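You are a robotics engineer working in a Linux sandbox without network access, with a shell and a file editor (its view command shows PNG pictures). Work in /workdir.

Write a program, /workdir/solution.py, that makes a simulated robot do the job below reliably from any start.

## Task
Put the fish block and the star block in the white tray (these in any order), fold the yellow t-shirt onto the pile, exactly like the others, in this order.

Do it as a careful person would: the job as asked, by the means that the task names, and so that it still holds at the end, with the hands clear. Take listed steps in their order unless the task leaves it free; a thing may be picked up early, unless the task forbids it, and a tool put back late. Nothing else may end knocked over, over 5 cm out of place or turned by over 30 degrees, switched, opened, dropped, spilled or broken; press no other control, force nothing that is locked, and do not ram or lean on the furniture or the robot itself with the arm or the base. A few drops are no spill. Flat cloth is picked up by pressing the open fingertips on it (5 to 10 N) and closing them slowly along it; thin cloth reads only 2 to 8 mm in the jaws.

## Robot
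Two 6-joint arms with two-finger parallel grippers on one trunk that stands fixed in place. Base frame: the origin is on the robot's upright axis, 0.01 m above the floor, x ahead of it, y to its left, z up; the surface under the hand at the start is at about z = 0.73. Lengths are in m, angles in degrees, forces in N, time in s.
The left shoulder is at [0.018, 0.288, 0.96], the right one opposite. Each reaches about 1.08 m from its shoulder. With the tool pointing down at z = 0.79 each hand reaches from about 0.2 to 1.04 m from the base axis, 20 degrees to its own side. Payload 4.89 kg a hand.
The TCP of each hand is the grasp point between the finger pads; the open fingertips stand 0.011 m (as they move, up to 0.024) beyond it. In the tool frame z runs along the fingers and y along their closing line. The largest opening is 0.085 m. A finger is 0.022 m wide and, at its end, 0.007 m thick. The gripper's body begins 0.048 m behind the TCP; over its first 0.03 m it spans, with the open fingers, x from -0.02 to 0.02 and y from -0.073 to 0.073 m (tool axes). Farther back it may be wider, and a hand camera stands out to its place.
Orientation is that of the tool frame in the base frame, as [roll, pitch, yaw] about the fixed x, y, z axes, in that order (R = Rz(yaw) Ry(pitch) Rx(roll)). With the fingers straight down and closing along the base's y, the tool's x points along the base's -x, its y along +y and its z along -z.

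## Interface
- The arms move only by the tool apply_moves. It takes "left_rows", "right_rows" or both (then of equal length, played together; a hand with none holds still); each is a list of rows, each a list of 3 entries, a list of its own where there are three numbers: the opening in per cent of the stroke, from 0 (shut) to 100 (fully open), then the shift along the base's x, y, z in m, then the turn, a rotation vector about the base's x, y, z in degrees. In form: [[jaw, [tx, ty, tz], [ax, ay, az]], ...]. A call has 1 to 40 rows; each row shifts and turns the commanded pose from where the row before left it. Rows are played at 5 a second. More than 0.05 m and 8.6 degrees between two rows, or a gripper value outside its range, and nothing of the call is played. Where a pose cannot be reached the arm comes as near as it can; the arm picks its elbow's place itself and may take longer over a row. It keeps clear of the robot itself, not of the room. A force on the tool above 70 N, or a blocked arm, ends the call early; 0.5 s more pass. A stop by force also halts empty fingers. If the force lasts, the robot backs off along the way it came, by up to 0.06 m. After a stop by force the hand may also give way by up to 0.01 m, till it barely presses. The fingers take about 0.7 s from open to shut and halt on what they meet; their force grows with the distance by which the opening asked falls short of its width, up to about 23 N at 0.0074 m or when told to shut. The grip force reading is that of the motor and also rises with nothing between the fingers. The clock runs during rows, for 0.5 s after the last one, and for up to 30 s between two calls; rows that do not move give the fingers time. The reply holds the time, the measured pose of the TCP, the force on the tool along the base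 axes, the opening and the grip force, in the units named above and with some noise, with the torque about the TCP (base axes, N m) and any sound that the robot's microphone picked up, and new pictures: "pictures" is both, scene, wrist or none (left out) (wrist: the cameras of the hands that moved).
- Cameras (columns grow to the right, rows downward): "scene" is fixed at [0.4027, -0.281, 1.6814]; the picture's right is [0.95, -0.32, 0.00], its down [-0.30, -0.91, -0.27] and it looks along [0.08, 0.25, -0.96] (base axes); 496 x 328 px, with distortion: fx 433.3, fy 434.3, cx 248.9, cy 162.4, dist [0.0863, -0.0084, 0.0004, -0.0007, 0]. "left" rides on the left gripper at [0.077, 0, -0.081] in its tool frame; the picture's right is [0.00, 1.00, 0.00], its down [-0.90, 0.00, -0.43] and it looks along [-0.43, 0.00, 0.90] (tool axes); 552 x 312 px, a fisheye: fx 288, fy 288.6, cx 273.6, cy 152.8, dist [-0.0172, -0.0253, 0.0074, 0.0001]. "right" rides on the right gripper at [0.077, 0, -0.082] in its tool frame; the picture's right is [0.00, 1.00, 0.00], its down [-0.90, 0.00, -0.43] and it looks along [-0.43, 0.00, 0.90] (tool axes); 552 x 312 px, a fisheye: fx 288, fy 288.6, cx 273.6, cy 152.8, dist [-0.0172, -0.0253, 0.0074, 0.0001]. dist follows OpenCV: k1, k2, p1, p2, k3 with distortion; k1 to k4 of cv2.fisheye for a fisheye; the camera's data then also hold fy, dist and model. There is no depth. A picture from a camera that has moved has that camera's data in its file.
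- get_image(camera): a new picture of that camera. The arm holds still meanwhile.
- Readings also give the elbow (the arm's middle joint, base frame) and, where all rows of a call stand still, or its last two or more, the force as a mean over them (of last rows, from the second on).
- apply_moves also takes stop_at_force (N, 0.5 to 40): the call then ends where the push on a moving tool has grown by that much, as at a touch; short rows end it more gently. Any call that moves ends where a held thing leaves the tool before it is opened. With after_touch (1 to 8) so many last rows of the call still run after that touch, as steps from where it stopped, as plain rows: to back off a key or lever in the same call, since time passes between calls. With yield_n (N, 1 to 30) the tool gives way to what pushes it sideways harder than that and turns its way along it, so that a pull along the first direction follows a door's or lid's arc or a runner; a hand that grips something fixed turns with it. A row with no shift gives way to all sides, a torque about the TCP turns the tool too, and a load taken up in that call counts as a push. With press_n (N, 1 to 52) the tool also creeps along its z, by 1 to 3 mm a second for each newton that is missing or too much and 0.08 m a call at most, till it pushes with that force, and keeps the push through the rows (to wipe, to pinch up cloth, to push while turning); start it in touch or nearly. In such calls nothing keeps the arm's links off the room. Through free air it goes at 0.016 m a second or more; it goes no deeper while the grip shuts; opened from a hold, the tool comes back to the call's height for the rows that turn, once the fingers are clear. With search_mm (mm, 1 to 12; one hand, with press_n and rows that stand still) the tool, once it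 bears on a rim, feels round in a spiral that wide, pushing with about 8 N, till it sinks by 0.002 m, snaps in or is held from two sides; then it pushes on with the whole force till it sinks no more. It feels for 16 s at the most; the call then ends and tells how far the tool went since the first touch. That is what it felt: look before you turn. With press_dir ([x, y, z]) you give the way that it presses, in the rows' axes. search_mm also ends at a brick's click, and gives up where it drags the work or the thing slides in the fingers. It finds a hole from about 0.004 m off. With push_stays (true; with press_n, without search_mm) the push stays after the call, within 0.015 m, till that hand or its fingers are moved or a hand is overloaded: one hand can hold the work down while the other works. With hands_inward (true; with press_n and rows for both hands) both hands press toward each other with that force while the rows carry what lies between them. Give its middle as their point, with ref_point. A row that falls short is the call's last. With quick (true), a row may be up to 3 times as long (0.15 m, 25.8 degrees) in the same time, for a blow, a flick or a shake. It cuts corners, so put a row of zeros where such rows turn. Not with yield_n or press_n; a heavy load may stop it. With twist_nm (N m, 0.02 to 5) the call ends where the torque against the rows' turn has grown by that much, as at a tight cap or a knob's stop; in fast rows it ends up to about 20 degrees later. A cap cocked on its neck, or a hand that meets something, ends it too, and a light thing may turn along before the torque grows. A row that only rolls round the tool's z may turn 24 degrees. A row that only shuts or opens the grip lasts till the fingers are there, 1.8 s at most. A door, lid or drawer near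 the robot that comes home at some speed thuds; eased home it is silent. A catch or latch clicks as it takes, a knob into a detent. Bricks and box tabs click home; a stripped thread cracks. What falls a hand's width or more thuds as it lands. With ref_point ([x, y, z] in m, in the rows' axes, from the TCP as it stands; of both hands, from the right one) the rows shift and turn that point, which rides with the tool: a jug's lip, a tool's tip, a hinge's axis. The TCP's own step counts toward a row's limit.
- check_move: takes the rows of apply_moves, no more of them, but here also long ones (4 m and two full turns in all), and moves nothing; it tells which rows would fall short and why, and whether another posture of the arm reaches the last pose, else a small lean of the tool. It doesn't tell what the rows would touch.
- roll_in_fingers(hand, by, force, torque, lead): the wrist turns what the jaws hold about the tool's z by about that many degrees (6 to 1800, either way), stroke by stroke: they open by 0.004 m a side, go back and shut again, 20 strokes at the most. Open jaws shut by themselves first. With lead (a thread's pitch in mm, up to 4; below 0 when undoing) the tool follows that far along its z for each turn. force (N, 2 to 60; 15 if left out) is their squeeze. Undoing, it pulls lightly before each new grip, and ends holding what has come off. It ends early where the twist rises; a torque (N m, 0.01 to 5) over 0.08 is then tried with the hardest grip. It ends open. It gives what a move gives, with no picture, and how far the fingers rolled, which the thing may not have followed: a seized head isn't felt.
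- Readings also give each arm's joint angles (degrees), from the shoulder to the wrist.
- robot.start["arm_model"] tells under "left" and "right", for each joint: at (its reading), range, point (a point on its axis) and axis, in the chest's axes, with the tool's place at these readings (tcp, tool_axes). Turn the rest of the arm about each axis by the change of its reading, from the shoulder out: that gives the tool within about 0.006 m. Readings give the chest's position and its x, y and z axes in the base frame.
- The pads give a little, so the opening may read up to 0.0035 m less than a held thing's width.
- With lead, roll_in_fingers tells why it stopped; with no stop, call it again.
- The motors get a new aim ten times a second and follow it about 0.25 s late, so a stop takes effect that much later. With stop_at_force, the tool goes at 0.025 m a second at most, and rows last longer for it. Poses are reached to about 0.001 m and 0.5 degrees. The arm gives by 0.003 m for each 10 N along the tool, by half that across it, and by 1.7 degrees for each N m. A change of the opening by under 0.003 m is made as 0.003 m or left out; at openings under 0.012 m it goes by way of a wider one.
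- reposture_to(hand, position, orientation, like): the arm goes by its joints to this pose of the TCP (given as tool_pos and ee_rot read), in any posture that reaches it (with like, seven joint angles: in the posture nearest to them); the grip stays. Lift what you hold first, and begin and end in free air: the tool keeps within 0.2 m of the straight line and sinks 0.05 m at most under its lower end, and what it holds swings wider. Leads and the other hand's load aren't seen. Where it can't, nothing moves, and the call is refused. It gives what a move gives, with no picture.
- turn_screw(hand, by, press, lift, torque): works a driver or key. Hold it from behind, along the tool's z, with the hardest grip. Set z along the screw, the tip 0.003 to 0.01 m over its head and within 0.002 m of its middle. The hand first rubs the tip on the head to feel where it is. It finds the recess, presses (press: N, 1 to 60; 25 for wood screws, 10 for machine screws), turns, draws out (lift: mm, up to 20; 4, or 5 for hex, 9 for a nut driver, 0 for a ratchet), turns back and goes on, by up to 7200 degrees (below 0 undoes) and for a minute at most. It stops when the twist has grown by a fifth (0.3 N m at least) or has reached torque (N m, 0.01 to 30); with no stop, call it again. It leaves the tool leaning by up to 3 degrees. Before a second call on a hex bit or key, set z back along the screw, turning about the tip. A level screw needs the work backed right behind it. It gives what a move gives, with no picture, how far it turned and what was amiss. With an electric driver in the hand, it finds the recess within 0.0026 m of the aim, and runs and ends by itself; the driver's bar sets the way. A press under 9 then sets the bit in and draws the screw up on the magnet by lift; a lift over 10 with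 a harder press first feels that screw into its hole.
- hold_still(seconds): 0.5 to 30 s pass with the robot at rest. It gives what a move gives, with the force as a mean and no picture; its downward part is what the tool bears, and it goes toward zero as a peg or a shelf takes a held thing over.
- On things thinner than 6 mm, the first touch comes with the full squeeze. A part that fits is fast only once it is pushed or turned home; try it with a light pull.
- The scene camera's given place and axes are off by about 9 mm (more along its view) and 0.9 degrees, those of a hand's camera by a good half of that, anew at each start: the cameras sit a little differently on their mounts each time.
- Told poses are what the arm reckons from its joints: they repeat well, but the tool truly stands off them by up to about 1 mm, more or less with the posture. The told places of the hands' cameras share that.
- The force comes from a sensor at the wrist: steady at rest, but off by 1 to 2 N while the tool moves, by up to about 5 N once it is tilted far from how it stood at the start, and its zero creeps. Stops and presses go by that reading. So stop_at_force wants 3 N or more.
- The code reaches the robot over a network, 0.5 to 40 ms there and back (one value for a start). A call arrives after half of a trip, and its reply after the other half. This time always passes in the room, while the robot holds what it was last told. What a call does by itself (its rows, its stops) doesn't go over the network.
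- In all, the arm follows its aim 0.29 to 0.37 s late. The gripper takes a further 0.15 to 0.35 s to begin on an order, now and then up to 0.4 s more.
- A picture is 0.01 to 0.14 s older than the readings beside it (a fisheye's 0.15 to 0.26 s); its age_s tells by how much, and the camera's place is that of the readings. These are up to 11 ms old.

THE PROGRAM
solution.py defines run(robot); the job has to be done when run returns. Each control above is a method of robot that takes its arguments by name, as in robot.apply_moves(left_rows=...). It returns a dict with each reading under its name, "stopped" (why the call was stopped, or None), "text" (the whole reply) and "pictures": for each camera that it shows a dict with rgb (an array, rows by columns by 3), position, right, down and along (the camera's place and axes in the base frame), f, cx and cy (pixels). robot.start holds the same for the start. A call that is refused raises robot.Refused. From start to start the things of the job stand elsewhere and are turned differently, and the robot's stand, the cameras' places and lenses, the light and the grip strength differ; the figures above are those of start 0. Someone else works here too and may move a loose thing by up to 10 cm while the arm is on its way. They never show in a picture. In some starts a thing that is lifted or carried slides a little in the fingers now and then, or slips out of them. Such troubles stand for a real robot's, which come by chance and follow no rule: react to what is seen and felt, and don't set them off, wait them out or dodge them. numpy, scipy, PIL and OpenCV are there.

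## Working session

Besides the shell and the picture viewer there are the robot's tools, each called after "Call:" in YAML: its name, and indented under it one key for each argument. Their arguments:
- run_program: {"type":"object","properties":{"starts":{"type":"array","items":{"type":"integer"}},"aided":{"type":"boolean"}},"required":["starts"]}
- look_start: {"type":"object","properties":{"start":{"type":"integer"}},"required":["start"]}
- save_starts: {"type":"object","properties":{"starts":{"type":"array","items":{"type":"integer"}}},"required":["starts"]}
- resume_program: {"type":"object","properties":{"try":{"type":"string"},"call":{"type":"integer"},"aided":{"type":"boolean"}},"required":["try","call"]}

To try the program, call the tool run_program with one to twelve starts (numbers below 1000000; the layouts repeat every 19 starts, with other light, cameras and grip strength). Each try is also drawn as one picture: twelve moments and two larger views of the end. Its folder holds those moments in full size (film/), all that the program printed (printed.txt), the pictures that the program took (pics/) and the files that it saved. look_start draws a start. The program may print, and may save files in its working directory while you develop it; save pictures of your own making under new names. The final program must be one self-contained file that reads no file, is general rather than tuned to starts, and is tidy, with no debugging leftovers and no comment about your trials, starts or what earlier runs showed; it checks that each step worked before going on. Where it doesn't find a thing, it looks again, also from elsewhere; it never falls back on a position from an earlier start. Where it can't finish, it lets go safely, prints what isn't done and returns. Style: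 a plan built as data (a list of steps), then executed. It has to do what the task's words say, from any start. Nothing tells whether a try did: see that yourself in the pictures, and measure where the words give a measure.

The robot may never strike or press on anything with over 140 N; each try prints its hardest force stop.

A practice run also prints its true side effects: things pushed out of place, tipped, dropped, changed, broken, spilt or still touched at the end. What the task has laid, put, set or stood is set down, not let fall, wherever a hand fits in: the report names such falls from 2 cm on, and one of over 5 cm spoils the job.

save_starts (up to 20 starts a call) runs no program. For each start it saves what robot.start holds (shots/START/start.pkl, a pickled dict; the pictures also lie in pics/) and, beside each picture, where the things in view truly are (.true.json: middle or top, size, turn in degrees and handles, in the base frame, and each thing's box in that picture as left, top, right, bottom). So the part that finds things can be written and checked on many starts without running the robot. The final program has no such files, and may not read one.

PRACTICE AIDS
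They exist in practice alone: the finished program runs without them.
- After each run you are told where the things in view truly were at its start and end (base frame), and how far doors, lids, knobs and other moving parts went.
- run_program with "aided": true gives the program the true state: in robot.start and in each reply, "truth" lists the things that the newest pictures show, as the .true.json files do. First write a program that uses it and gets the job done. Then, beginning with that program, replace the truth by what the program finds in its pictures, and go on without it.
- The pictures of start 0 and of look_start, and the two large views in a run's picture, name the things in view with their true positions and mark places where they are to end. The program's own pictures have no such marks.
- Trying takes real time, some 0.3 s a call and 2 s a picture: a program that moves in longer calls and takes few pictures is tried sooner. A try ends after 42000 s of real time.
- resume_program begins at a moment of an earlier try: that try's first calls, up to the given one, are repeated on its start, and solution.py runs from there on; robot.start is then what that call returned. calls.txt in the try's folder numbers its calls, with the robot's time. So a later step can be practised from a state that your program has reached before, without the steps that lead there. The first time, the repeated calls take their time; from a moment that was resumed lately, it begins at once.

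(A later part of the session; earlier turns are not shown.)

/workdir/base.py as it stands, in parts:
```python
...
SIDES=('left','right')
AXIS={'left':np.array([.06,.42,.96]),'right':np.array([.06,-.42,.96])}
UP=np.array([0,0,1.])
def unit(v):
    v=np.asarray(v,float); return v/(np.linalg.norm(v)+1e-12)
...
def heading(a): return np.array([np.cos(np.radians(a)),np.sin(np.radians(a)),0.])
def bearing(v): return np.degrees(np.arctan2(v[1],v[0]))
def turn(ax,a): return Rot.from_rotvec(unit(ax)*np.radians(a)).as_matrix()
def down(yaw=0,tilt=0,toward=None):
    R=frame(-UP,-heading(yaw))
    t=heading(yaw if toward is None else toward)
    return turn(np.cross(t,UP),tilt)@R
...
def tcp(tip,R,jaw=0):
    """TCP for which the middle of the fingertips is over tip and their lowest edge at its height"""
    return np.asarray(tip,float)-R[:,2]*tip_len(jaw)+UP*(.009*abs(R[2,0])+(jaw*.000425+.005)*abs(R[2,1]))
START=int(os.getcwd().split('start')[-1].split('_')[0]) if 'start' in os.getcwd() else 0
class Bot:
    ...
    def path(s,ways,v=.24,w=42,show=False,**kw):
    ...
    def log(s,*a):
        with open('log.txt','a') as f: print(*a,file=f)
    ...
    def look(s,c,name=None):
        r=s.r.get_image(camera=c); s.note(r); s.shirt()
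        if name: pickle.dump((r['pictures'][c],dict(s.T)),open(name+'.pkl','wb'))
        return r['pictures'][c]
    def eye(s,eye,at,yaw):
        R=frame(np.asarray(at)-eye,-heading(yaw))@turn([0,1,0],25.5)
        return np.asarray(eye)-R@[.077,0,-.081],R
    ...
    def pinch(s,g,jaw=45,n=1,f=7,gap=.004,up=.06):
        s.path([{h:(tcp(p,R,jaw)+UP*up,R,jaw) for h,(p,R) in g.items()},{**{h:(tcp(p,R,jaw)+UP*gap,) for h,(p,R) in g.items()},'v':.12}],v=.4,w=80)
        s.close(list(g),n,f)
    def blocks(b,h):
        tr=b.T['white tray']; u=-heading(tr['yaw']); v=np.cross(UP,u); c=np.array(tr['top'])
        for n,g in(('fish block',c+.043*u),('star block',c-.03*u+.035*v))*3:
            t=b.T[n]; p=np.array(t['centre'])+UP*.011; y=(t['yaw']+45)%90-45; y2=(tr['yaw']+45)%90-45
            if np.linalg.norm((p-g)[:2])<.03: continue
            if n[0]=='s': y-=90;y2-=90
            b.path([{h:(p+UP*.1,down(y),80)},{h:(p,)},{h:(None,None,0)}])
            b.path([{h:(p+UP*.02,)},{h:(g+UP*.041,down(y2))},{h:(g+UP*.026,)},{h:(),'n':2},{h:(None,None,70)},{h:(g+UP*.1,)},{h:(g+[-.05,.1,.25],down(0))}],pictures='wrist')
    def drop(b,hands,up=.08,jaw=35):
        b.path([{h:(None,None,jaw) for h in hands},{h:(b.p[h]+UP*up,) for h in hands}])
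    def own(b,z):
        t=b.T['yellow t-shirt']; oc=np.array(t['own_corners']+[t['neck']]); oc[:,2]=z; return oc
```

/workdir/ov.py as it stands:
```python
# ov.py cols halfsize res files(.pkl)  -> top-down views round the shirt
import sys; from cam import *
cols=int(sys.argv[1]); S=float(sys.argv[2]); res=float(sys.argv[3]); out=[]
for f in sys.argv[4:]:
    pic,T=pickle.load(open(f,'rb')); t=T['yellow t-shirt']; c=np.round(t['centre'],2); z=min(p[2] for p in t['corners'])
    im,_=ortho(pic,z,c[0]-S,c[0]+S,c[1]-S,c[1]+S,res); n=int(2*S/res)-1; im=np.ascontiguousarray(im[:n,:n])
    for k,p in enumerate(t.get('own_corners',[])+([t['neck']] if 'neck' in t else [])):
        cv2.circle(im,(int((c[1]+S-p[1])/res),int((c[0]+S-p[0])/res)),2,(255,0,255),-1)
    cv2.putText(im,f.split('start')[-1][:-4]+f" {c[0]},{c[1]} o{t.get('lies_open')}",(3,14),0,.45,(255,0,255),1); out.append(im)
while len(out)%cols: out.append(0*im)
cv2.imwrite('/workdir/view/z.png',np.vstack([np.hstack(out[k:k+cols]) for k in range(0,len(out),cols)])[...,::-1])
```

View /workdir/view/z.png

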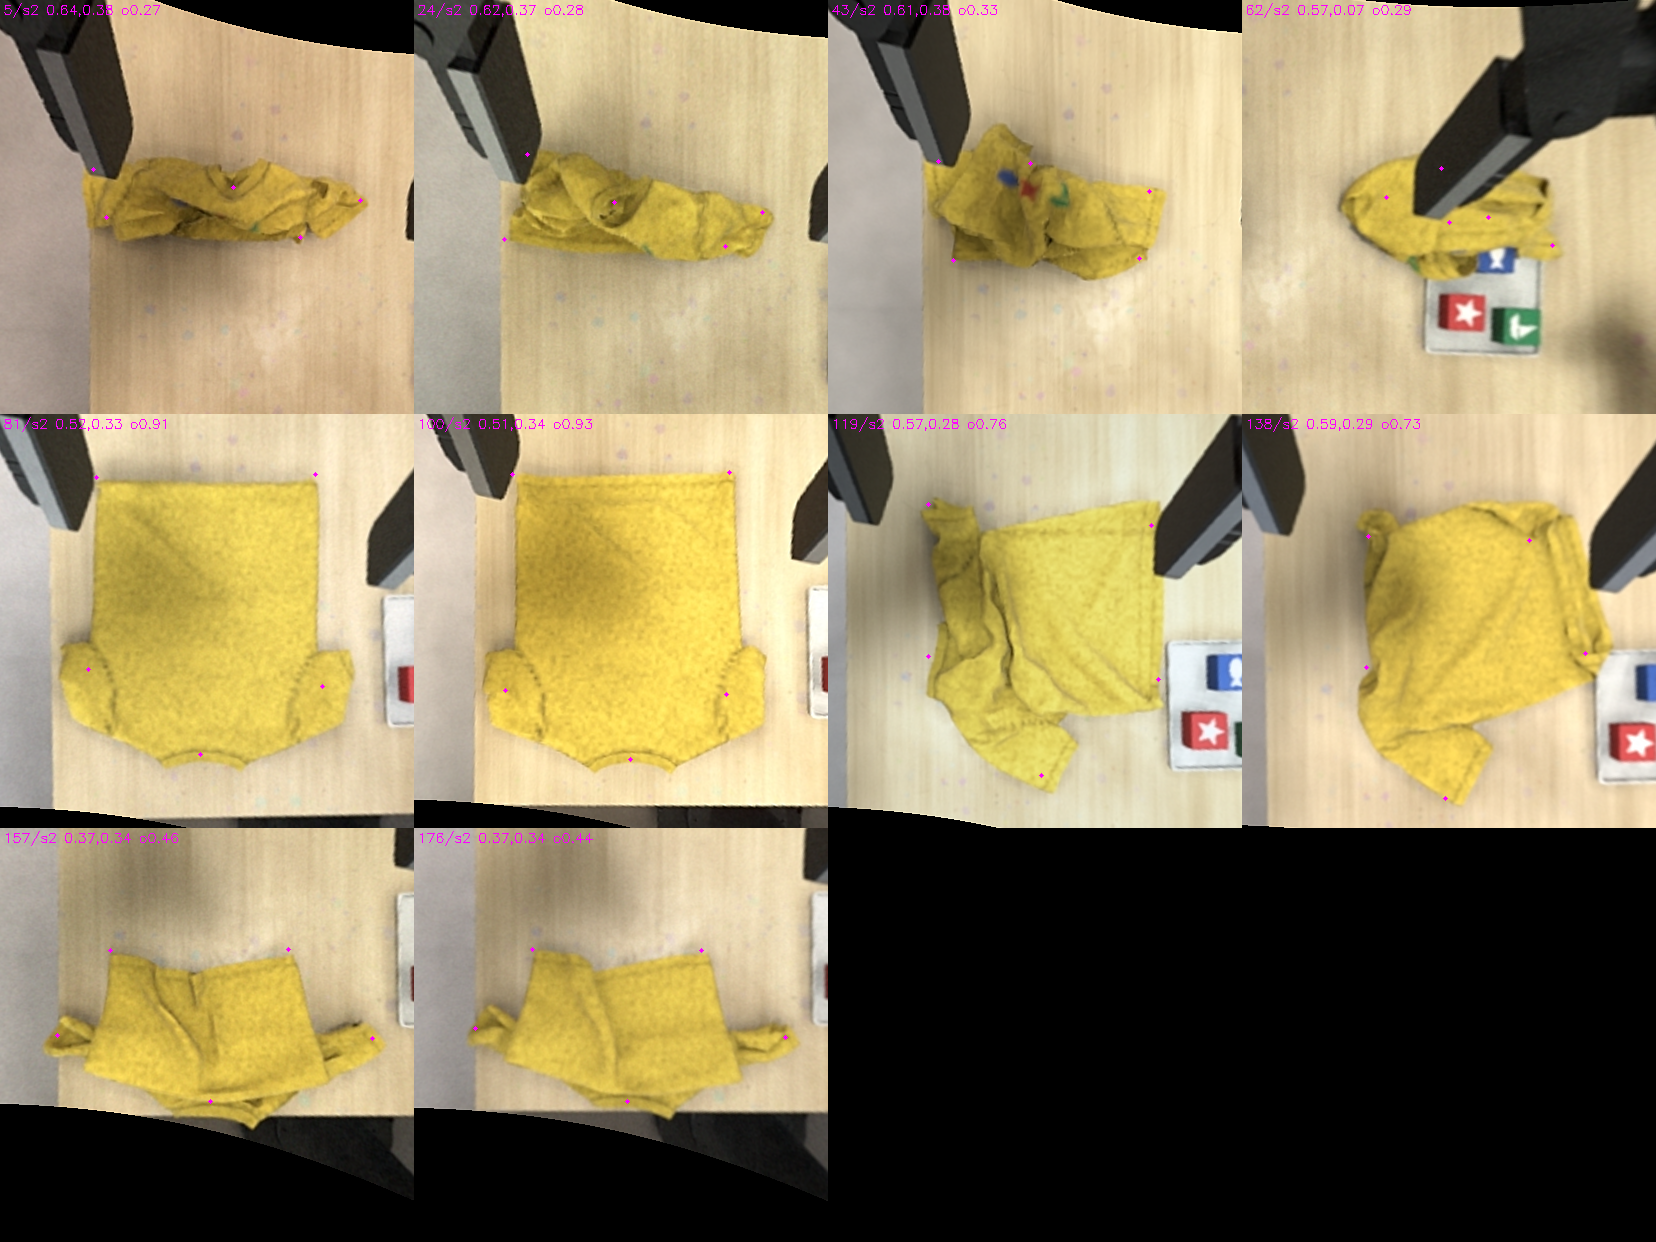

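```bash
cd /workdir
cat >> base.py <<'E'
def arm(h,p,R):
    s=-1 if h=='left' else 1
    W=p-.242*R[:,2]; d=W-AXIS[h]; r=np.hypot(d[0],d[1])
    phi=bearing(d)-s*np.degrees(np.arcsin(min(1,.134/r))); e=heading(phi); n=np.cross(UP,e)
    a5=unit(np.cross(R[:,2],n)); J=d-.1*a5
    return np.hypot(J@e,J[2])
def reach(h,tip,yaw=None,lean=0,leanto=0,D=.80):
    """orientation: yaw, body leaning toward 'leanto', plus least outward tilt that reaches"""
    tip=np.asarray(tip,float); a=bearing(tip-AXIS[h]); R0=down(a if yaw is None else yaw,-lean,leanto)
    for t in range(0,60,2):
        R=turn(np.cross(heading(a),UP),t)@R0
        if arm(h,tcp(tip,R),R)<D: break
    return R
def at(h,tip,*a,**k):
    R=reach(h,tip,*a,**k); return tcp(tip,R),R
E
cat > e.py <<'E'
def run(robot):
    b=Bot(robot); K=START//19; z=b.T['fish block']['foot_top_z'][0]; b.log('K',K,z)
    b.blocks('left'); b.log('BLOCKS DONE')
    oc=b.own(z); y0=.335
    def both(x,h,W=.425,y=y0,yl=-30,yr=50,lean=0,**k): return {'left':at('left',[x,y+W/2,z+h],yl,lean,90),'right':at('right',[x,y-W/2,z+h],yr,lean,-90),**k}
    def top(name,x=.52):
        c=np.array([x,y0,z]); p,R=b.eye(c+[-.03,0,.48],c+[.03,0,0],0)
        b.path([{'right':([.42,-.05,.92],down(40)),'left':(p,R,100)},{'left':()}],v=.6,w=90); b.look('left',name)
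    A=oc[3]+[.005,-.003,0]; B=oc[2]+[.006,.002,0]
    RA=down(-90,15,-150); RB=down(0,15,45)
    b.path([{'left':([.62,.15,1.0],RA,45),'right':(B+[0,-.1,.25],RB,45)},{'left':(A+[0,0,.2],RA,45),'right':(B+[0,0,.2],RB,45)}])
    b.pinch({'left':(A,RA),'right':(B,RB)},up=.12)
    lift=[{'left':(A+[0.02,.02,.25],),'right':(B+[-.02,-.02,.25],)},{'left':([.55,.05,1.14],down(-30)),'right':([.45,-.3,1.14],down(50))}]
    if K%2: b.path(lift+[both(.42,.36),both(.42,.29),both(.58,.11),both(.64,.015)])
    else: b.path(lift+[both(.72,.36),both(.72,.29),both(.62,.17),both(.62,.015)])
    b.drop(SIDES); top('s1',.58)
    oc=b.own(z); dx=.012 if K%2 else -.012
    g={'left':oc[0]+[dx,-.012,0],'right':oc[1]+[dx,.012,0]}; kw=dict(yl=-70,yr=70)
    b.pinch({h:(p,reach(h,p,kw['y'+h[0]])) for h,p in g.items()}); W=.26
    ways=[both(.47,.2,W,**kw),both(.35,.39,W,**kw),both(.37,.33,W,**kw),both(.53,.12,W,**kw),both(.70,.012,W,**kw)]
    if K%4<2:
        b.path(ways+[both(.70,.045,.21,lean=5,v=.1,**kw),both(.70,.04,.15,lean=12,v=.1,**kw),both(.70,.008,.10,lean=17,v=.1,**kw)]); b.drop(SIDES)
    else:
        b.path(ways)
        for h,s in(('right',-1),('left',1)):
            b.path([{h:at(h,[.70,y0+s*y,z+hh],-70*s,l,90*s),'v':.12} for y,hh,l in((.105,.045,-3),(.075,.04,-6),(.045,.008,-9 if s<0 else -35))])
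            b.path([{h:(None,None,35)},{h:(b.p[h]+UP*.05,)},{h:at(h,[.6,y0+s*.2,z+.1],-70*s)}])
    top('s2')
    oc=b.own(z); N=oc[4]; H=(oc[0]+oc[1])/2; d=unit(H-N); l=np.cross(UP,d); L=np.linalg.norm(H-N); b.log('L',L)
    def P(a,y,h=0): return N+a*d+y*l+h*UP
    a,w={0:(.10,.165),1:(.10,.15),2:(.13,.165),3:(.13,.15),4:(.07,.155),5:(.07,.145),6:(.10,.165),7:(.10,.15)}[K]
    for h,s in(('right',-1),('left',1)):
        ln=25 if K<6 else 0
        b.pinch({h:(P(a,s*w),reach(h,P(a,s*w),-90*s,ln,90*s))}); r=w-.085
        b.path([{h:at(h,P(a,s*(.085+r*np.cos(t)),.006+.85*r*np.sin(t)),-90*s,ln*np.cos(t),90*s),'v':.15} for t in np.radians([45,90,135,180])]+[{h:()},{h:(None,None,35)}])
        b.path([{h:(b.p[h]+UP*.05,)},{h:at(h,P(a,s*.25,.12),-70*s)}])
    top('s3')
    # half fold
    a0,a1=(.02,L-.02) if K in(0,1,4,6) else (L-.012,.012)
    arc=[((a0+a1)/2+(a0-a1)/2*np.cos(t),.01+.7*abs(a0-a1)/2*np.sin(t)) for t in np.radians([30,60,90,120,150,180])]
    if K<4:
        e=.015 if K<2 else 0
        two=lambda a,hh:{h:at(h,P(a,s*.065,hh),-70*s,12,90*s) for h,s in(('left',1),('right',-1))}
        b.path([two(a0,.12)],v=.5,w=80)
        b.pinch({h:(P(a0+e,s*.065),two(a0+e,0)[h][1]) for h,s in(('left',1),('right',-1))})
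        b.path([two(a-e*(a-a0)/(a1-a0),hh) for a,hh in arc],v=.2); b.drop(SIDES)
    else:
        h='left'; sg=np.sign(a1-a0)
        b.pinch({h:(P(a0,0),down(0,20*sg))})
        b.path([{h:at(h,P(a,0,hh),0,20*sg*(2*(a-a0)/(a1-a0)-1),0)} for a,hh in arc],v=.2 if K<6 else .6,w=42 if K<6 else 120); b.drop([h])
    top('s4')
    # one-hand carry
    h='left'; p=P(a1,0); b.pinch({h:(p,down(0))})
    b.path([{h:at(h,P(L/2+(a1-L/2)*.6,0,.13),0)},{h:at(h,P(L/2,0,.26),0)},{'right':b.eye(P(L/2-.12,-.25,.22),P(L/2,0,.14),60)}]); b.look('right'); b.look('scene')
    b.path([{h:at(h,P(L/2,0,.18),0)},{h:at(h,P(L/2+.09,0,.11),0,10)},{h:at(h,P(L/2+.2,0,.008),0,0 if a1>a0 else 30)}],v=.15); b.drop([h])
    top('s5')
E
cat base.py e.py > solution.py
```

```text
(no output)
```

Call:
run_program:
  starts: [5,24,43,62,81,100,119,138]
  aided: true

```text
start 5: the program ran to its end; ended at 117 s after 43 calls; force stops 0; side effects: none; picture: runs/012_start5/film.png
truly, at the start (base frame, m): fish block middle [0.512, 0.181, 0.746], turned 179.0 degrees; white tray top [0.47, 0.035, 0.736], turned -179.0 degrees; star block middle [0.383, 0.163, 0.746], turned 156.0 degrees; yellow t-shirt middle [0.469, -0.171, 0.765], its own corners (two of the hem, then the upper outer ends) [[0.438, -0.074, 0.735], [0.434, -0.166, 0.733], [0.397, -0.24, 0.736], [0.565, -0.137, 0.733]], the middle of its top edge [0.51, -0.266, 0.742], 23% lying open
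truly, at the end (base frame, m): fish block middle [0.513, 0.035, 0.75], turned -179.0 degrees; white tray top [0.47, 0.035, 0.736], turned -179.0 degrees; star block middle [0.439, 0.069, 0.75], turned -179.0 degrees; yellow t-shirt middle [0.663, 0.334, 0.752], its own corners (two of the hem, then the upper outer ends) [[0.708, 0.36, 0.733], [0.687, 0.342, 0.733], [0.623, 0.271, 0.733], [0.645, 0.37, 0.75]], the middle of its top edge [0.764, 0.337, 0.751], 25% lying open; boat block middle [0.426, -0.001, 0.75], turned -179.0 degrees; print block tray middle [0.47, 0.035, 0.737], turned -179.0 degrees

start 24: the program ran to its end; ended at 115 s after 43 calls; force stops 0; side effects: none; picture: runs/012_start24/film.png
truly, at the start (base frame, m): fish block middle [0.512, 0.181, 0.764], turned 179.0 degrees; white tray top [0.47, 0.035, 0.754], turned -179.0 degrees; star block middle [0.383, 0.163, 0.764], turned 156.0 degrees; yellow t-shirt middle [0.469, -0.171, 0.783], its own corners (two of the hem, then the upper outer ends) [[0.438, -0.074, 0.753], [0.434, -0.166, 0.751], [0.397, -0.24, 0.754], [0.565, -0.137, 0.751]], the middle of its top edge [0.51, -0.266, 0.76], 23% lying open; print block tray middle [0.47, 0.035, 0.755], turned -179.0 degrees; boat block middle [0.426, -0.001, 0.768], turned -179.0 degrees
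truly, at the end (base frame, m): fish block middle [0.513, 0.037, 0.768], turned -179.0 degrees; white tray top [0.47, 0.035, 0.754], turned -179.0 degrees; star block middle [0.439, 0.069, 0.768], turned -179.0 degrees; yellow t-shirt middle [0.658, 0.336, 0.774], its own corners (two of the hem, then the upper outer ends) [[0.663, 0.396, 0.751], [0.67, 0.291, 0.769], [0.597, 0.222, 0.751], [0.601, 0.366, 0.751]], the middle of its top edge [0.719, 0.341, 0.799], 25% lying open; boat block middle [0.426, -0.001, 0.768], turned -179.0 degrees; print block tray middle [0.47, 0.035, 0.755], turned -179.0 degrees

start 43: the program ran to its end; ended at 120 s after 46 calls; force stops 0; side effects: none; picture: runs/012_start43/film.png
truly, at the start (base frame, m): fish block middle [0.512, 0.181, 0.763], turned 179.0 degrees; white tray top [0.47, 0.035, 0.753], turned -179.0 degrees; star block middle [0.383, 0.163, 0.763], turned 156.0 degrees; yellow t-shirt middle [0.469, -0.171, 0.783], its own corners (two of the hem, then the upper outer ends) [[0.438, -0.074, 0.753], [0.434, -0.166, 0.751], [0.397, -0.24, 0.753], [0.565, -0.137, 0.75]], the middle of its top edge [0.51, -0.266, 0.76], 23% lying open; print block tray middle [0.47, 0.035, 0.755], turned -179.0 degrees; boat block middle [0.426, -0.001, 0.767], turned -179.0 degrees
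truly, at the end (base frame, m): fish block middle [0.514, 0.035, 0.767], turned -179.0 degrees; white tray top [0.47, 0.035, 0.753], turned -179.0 degrees; star block middle [0.439, 0.068, 0.767], turned -179.0 degrees; yellow t-shirt middle [0.629, 0.341, 0.772], its own corners (two of the hem, then the upper outer ends) [[0.62, 0.425, 0.759], [0.714, 0.29, 0.76], [0.548, 0.419, 0.77], [0.551, 0.441, 0.758]], the middle of its top edge [0.75, 0.341, 0.763], 27% lying open; boat block middle [0.426, -0.001, 0.767], turned -179.0 degrees; print block tray middle [0.47, 0.035, 0.755], turned -179.0 degrees

start 62: the program ran to its end; ended at 121 s after 46 calls; force stops 0; side effects: none; picture: runs/012_start62/film.png
truly, at the start (base frame, m): fish block middle [0.512, 0.181, 0.752], turned 179.0 degrees; white tray top [0.47, 0.035, 0.742], turned -179.0 degrees; star block middle [0.383, 0.163, 0.752], turned 156.0 degrees; yellow t-shirt middle [0.469, -0.171, 0.772], its own corners (two of the hem, then the upper outer ends) [[0.438, -0.074, 0.741], [0.434, -0.166, 0.739], [0.397, -0.24, 0.742], [0.565, -0.137, 0.739]], the middle of its top edge [0.51, -0.266, 0.749], 23% lying open; print block tray middle [0.47, 0.035, 0.743], turned -179.0 degrees; boat block middle [0.426, -0.001, 0.756], turned -179.0 degrees
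truly, at the end (base frame, m): fish block middle [0.514, 0.036, 0.756], turned -179.0 degrees; white tray top [0.47, 0.035, 0.742], turned -179.0 degrees; star block middle [0.44, 0.068, 0.756], turned -179.0 degrees; yellow t-shirt middle [0.679, 0.334, 0.757], its own corners (two of the hem, then the upper outer ends) [[0.68, 0.458, 0.746], [0.736, 0.247, 0.76], [0.562, 0.248, 0.751], [0.603, 0.419, 0.741]], the middle of its top edge [0.733, 0.341, 0.763], 28% lying open; boat block middle [0.426, -0.001, 0.756], turned -179.0 degrees; print block tray middle [0.47, 0.035, 0.743], turned -179.0 degrees

start 81: the program ran to its end; ended at 107 s after 42 calls; force stops 0; side effects: none; picture: runs/012_start81/film.png
truly, at the start (base frame, m): fish block middle [0.512, 0.181, 0.762], turned 179.0 degrees; white tray top [0.47, 0.035, 0.753], turned -179.0 degrees; star block middle [0.383, 0.163, 0.762], turned 156.0 degrees; yellow t-shirt middle [0.469, -0.171, 0.782], its own corners (two of the hem, then the upper outer ends) [[0.438, -0.074, 0.752], [0.434, -0.166, 0.75], [0.397, -0.24, 0.753], [0.565, -0.137, 0.75]], the middle of its top edge [0.51, -0.266, 0.759], 23% lying open; print block tray middle [0.47, 0.035, 0.754], turned -179.0 degrees; boat block middle [0.426, -0.001, 0.766], turned -179.0 degrees
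truly, at the end (base frame, m): fish block middle [0.514, 0.035, 0.766], turned -179.0 degrees; white tray top [0.47, 0.035, 0.753], turned -179.0 degrees; star block middle [0.44, 0.068, 0.766], turned -179.0 degrees; yellow t-shirt middle [0.575, 0.346, 0.762], its own corners (two of the hem, then the upper outer ends) [[0.684, 0.325, 0.75], [0.653, 0.326, 0.75], [0.442, 0.264, 0.762], [0.527, 0.468, 0.756]], the middle of its top edge [0.417, 0.353, 0.767], 42% lying open; boat block middle [0.426, -0.001, 0.766], turned -179.0 degrees; print block tray middle [0.47, 0.035, 0.754], turned -179.0 degrees

start 100: the program ran to its end; ended at 103 s after 42 calls; force stops 0; side effects: none; picture: runs/012_start100/film.png
truly, at the start (base frame, m): fish block middle [0.512, 0.181, 0.762], turned 179.0 degrees; white tray top [0.47, 0.035, 0.752], turned -179.0 degrees; star block middle [0.383, 0.163, 0.762], turned 156.0 degrees; yellow t-shirt middle [0.469, -0.171, 0.782], its own corners (two of the hem, then the upper outer ends) [[0.438, -0.074, 0.751], [0.434, -0.166, 0.749], [0.397, -0.24, 0.752], [0.565, -0.137, 0.749]], the middle of its top edge [0.51, -0.266, 0.759], 23% lying open; boat block middle [0.426, -0.001, 0.766], turned -179.0 degrees; print block tray middle [0.47, 0.035, 0.753], turned -179.0 degrees
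truly, at the end (base frame, m): fish block middle [0.514, 0.036, 0.766], turned -179.0 degrees; white tray top [0.47, 0.035, 0.752], turned -179.0 degrees; star block middle [0.439, 0.068, 0.766], turned -179.0 degrees; yellow t-shirt middle [0.636, 0.331, 0.769], its own corners (two of the hem, then the upper outer ends) [[0.737, 0.388, 0.762], [0.7, 0.248, 0.763], [0.554, 0.268, 0.769], [0.552, 0.406, 0.754]], the middle of its top edge [0.727, 0.339, 0.782], 28% lying open; boat block middle [0.426, -0.001, 0.766], turned -179.0 degrees; print block tray middle [0.47, 0.035, 0.753], turned -179.0 degrees

start 119: the program ran to its end; ended at 119 s after 45 calls; force stops 0; side effects: none; picture: runs/012_start119/film.png
truly, at the start (base frame, m): fish block middle [0.512, 0.181, 0.753], turned 179.0 degrees; white tray top [0.47, 0.035, 0.743], turned -179.0 degrees; star block middle [0.383, 0.163, 0.753], turned 156.0 degrees; yellow t-shirt middle [0.469, -0.171, 0.773], its own corners (two of the hem, then the upper outer ends) [[0.438, -0.074, 0.742], [0.434, -0.166, 0.74], [0.397, -0.24, 0.743], [0.565, -0.137, 0.74]], the middle of its top edge [0.51, -0.266, 0.75], 23% lying open; print block tray middle [0.47, 0.035, 0.744], turned -179.0 degrees; boat block middle [0.426, -0.001, 0.757], turned -179.0 degrees
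truly, at the end (base frame, m): fish block middle [0.513, 0.036, 0.757], turned -179.0 degrees; white tray top [0.47, 0.035, 0.743], turned -179.0 degrees; star block middle [0.439, 0.069, 0.757], turned -179.0 degrees; yellow t-shirt middle [0.564, 0.343, 0.753], its own corners (two of the hem, then the upper outer ends) [[0.68, 0.316, 0.74], [0.648, 0.37, 0.744], [0.523, 0.329, 0.748], [0.452, 0.401, 0.748]], the middle of its top edge [0.41, 0.312, 0.74], 37% lying open; boat block middle [0.426, -0.001, 0.757], turned -179.0 degrees; print block tray middle [0.47, 0.035, 0.744], turned -179.0 degrees

start 138: the program ran to its end; ended at 114 s after 45 calls; force stops 0; side effects: none; picture: runs/012_start138/film.png
truly, at the start (base frame, m): fish block middle [0.512, 0.181, 0.746], turned 179.0 degrees; white tray top [0.47, 0.035, 0.737], turned -179.0 degrees; star block middle [0.383, 0.163, 0.746], turned 156.0 degrees; yellow t-shirt middle [0.469, -0.171, 0.766], its own corners (two of the hem, then the upper outer ends) [[0.438, -0.074, 0.736], [0.434, -0.166, 0.734], [0.397, -0.24, 0.736], [0.565, -0.137, 0.733]], the middle of its top edge [0.51, -0.266, 0.743], 23% lying open; print block tray middle [0.47, 0.035, 0.738], turned -179.0 degrees; boat block middle [0.426, -0.001, 0.75], turned -179.0 degrees
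truly, at the end (base frame, m): fish block middle [0.514, 0.036, 0.75], turned -179.0 degrees; white tray top [0.47, 0.035, 0.737], turned -179.0 degrees; star block middle [0.439, 0.07, 0.75], turned -179.0 degrees; yellow t-shirt middle [0.7, 0.338, 0.753], its own corners (two of the hem, then the upper outer ends) [[0.722, 0.388, 0.749], [0.758, 0.28, 0.739], [0.717, 0.266, 0.767], [0.55, 0.403, 0.751]], the middle of its top edge [0.743, 0.329, 0.783], 27% lying open; boat block middle [0.426, -0.001, 0.75], turned -179.0 degrees; print block tray middle [0.47, 0.035, 0.738], turned -179.0 degrees
```

```bash
cd /workdir; grep -E "ODD|STOP" runs/012_*/log.txt | sed 's/out of reach, approached as far as the arm can//' | cut -c1-170 | head -20; python3 ov.py 8 .23 .002 $(ls -v runs/012_*/s[2-5].pkl)
```

```text
runs/012_start100/log.txt:ODD ['right hand : row 2 (row 2: the arm would meet the other arm; short by 0.003 m and 0.0 degrees)'] ['stopped', 'text', 't', 'right hand out 
runs/012_start100/log.txt:ODD ['left hand : row 1 (row 1: the arm would meet the other arm; short by 0.049 m and 14.0 degrees)'] ['stopped', 'text', 't', 'left hand out o
runs/012_start100/log.txt:ODD ['left hand : row 5 (row 5: the arm would meet the other arm; short by 0.025 m and 7.0 degrees)'] ['stopped', 'text', 't', 'left hand out of
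runs/012_start100/log.txt:ODD ['left hand : row 3 (row 3: the arm would meet the other arm; short by 0.043 m and 6.0 degrees)'] ['stopped', 'text', 't', 'left hand out of
runs/012_start100/log.txt:ODD ['right hand : row 1 (row 1: the arm would meet the other arm; short by 0.089 m and 13.0 degrees)'] ['stopped', 'text', 't', 'right hand out
runs/012_start100/log.txt:ODD ['left hand : row 4 (row 4: the arm would meet the other arm; short by 0.021 m and 2.0 degrees)'] ['stopped', 'text', 't', 'left hand out of
runs/012_start119/log.txt:STOP stopped in row 4 (left hand): the held thing left the tool; the commanded pose is now the measured one
runs/012_start119/log.txt:ODD ["left hand : row 5 (row 5: the arm would meet the robot's body; short by 0.008 m and 1.0 degrees)"] ['stopped', 'text', 't', 'left hand out
runs/012_start138/log.txt:ODD ['right hand : row 2 (row 2: the arm would meet the other arm; short by 0.006 m and 0.0 degrees)'] ['stopped', 'text', 't', 'right hand out 
runs/012_start138/log.txt:ODD ['left hand : row 1 (row 1: the arm would meet the other arm; short by 0.055 m and 15.0 degrees)'] ['stopped', 'text', 't', 'left hand out o
runs/012_start138/log.txt:ODD ["left hand : row 3 (row 3: the arm would meet the robot's body; short by 0.0 m and 0.0 degrees)", 'the right wrist leant on something, up t
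runs/012_start138/log.txt:ODD ['left hand : row 2 (row 2: the arm would meet the other arm; short by 0.01 m and 3.0 degrees)'] ['stopped', 'text', 't', 'left hand out of 
runs/012_start138/log.txt:ODD ["left hand : row 6 (row 6: the arm would meet the robot's body; short by 0.019 m and 1.0 degrees)"] ['stopped', 'text', 't', 'left hand out
runs/012_start24/log.txt:ODD ['right hand : row 6 (row 6: the arm would meet the other arm; short by 0.004 m and 1.0 degrees)'] ['stopped', 'text', 't', 'right hand out o
runs/012_start24/log.txt:ODD ['right hand : row 1 (row 1: the arm would meet the other arm; short by 0.024 m and 0.0 degrees)'] ['stopped', 'text', 't', 'right hand out o
runs/012_start24/log.txt:ODD ['left hand : row 1 (row 1: the arm would meet the other arm; short by 0.047 m and 14.0 degrees)'] ['stopped', 'text', 't', 'left hand out of
runs/012_start24/log.txt:ODD ['left hand : row 17 (row 17: the arm would meet the other arm; short by 0.015 m and 5.0 degrees)'] ['stopped', 'text', 't', 'left hand out o
runs/012_start43/log.txt:ODD ['right hand : row 5 (row 5: the arm would meet the other arm; short by 0.004 m and 1.0 degrees)'] ['stopped', 'text', 't', 'right hand out o
runs/012_start43/log.txt:ODD ['right hand : row 2 (row 2: the arm would meet the other arm; short by 0.025 m and 0.0 degrees)'] ['stopped', 'text', 't', 'right hand out o
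runs/012_start43/log.txt:ODD ['left hand : row 1 (row 1: the arm would meet the other arm; short by 0.05 m and 14.0 degrees)'] ['stopped', 'text', 't', 'left hand out of 
```

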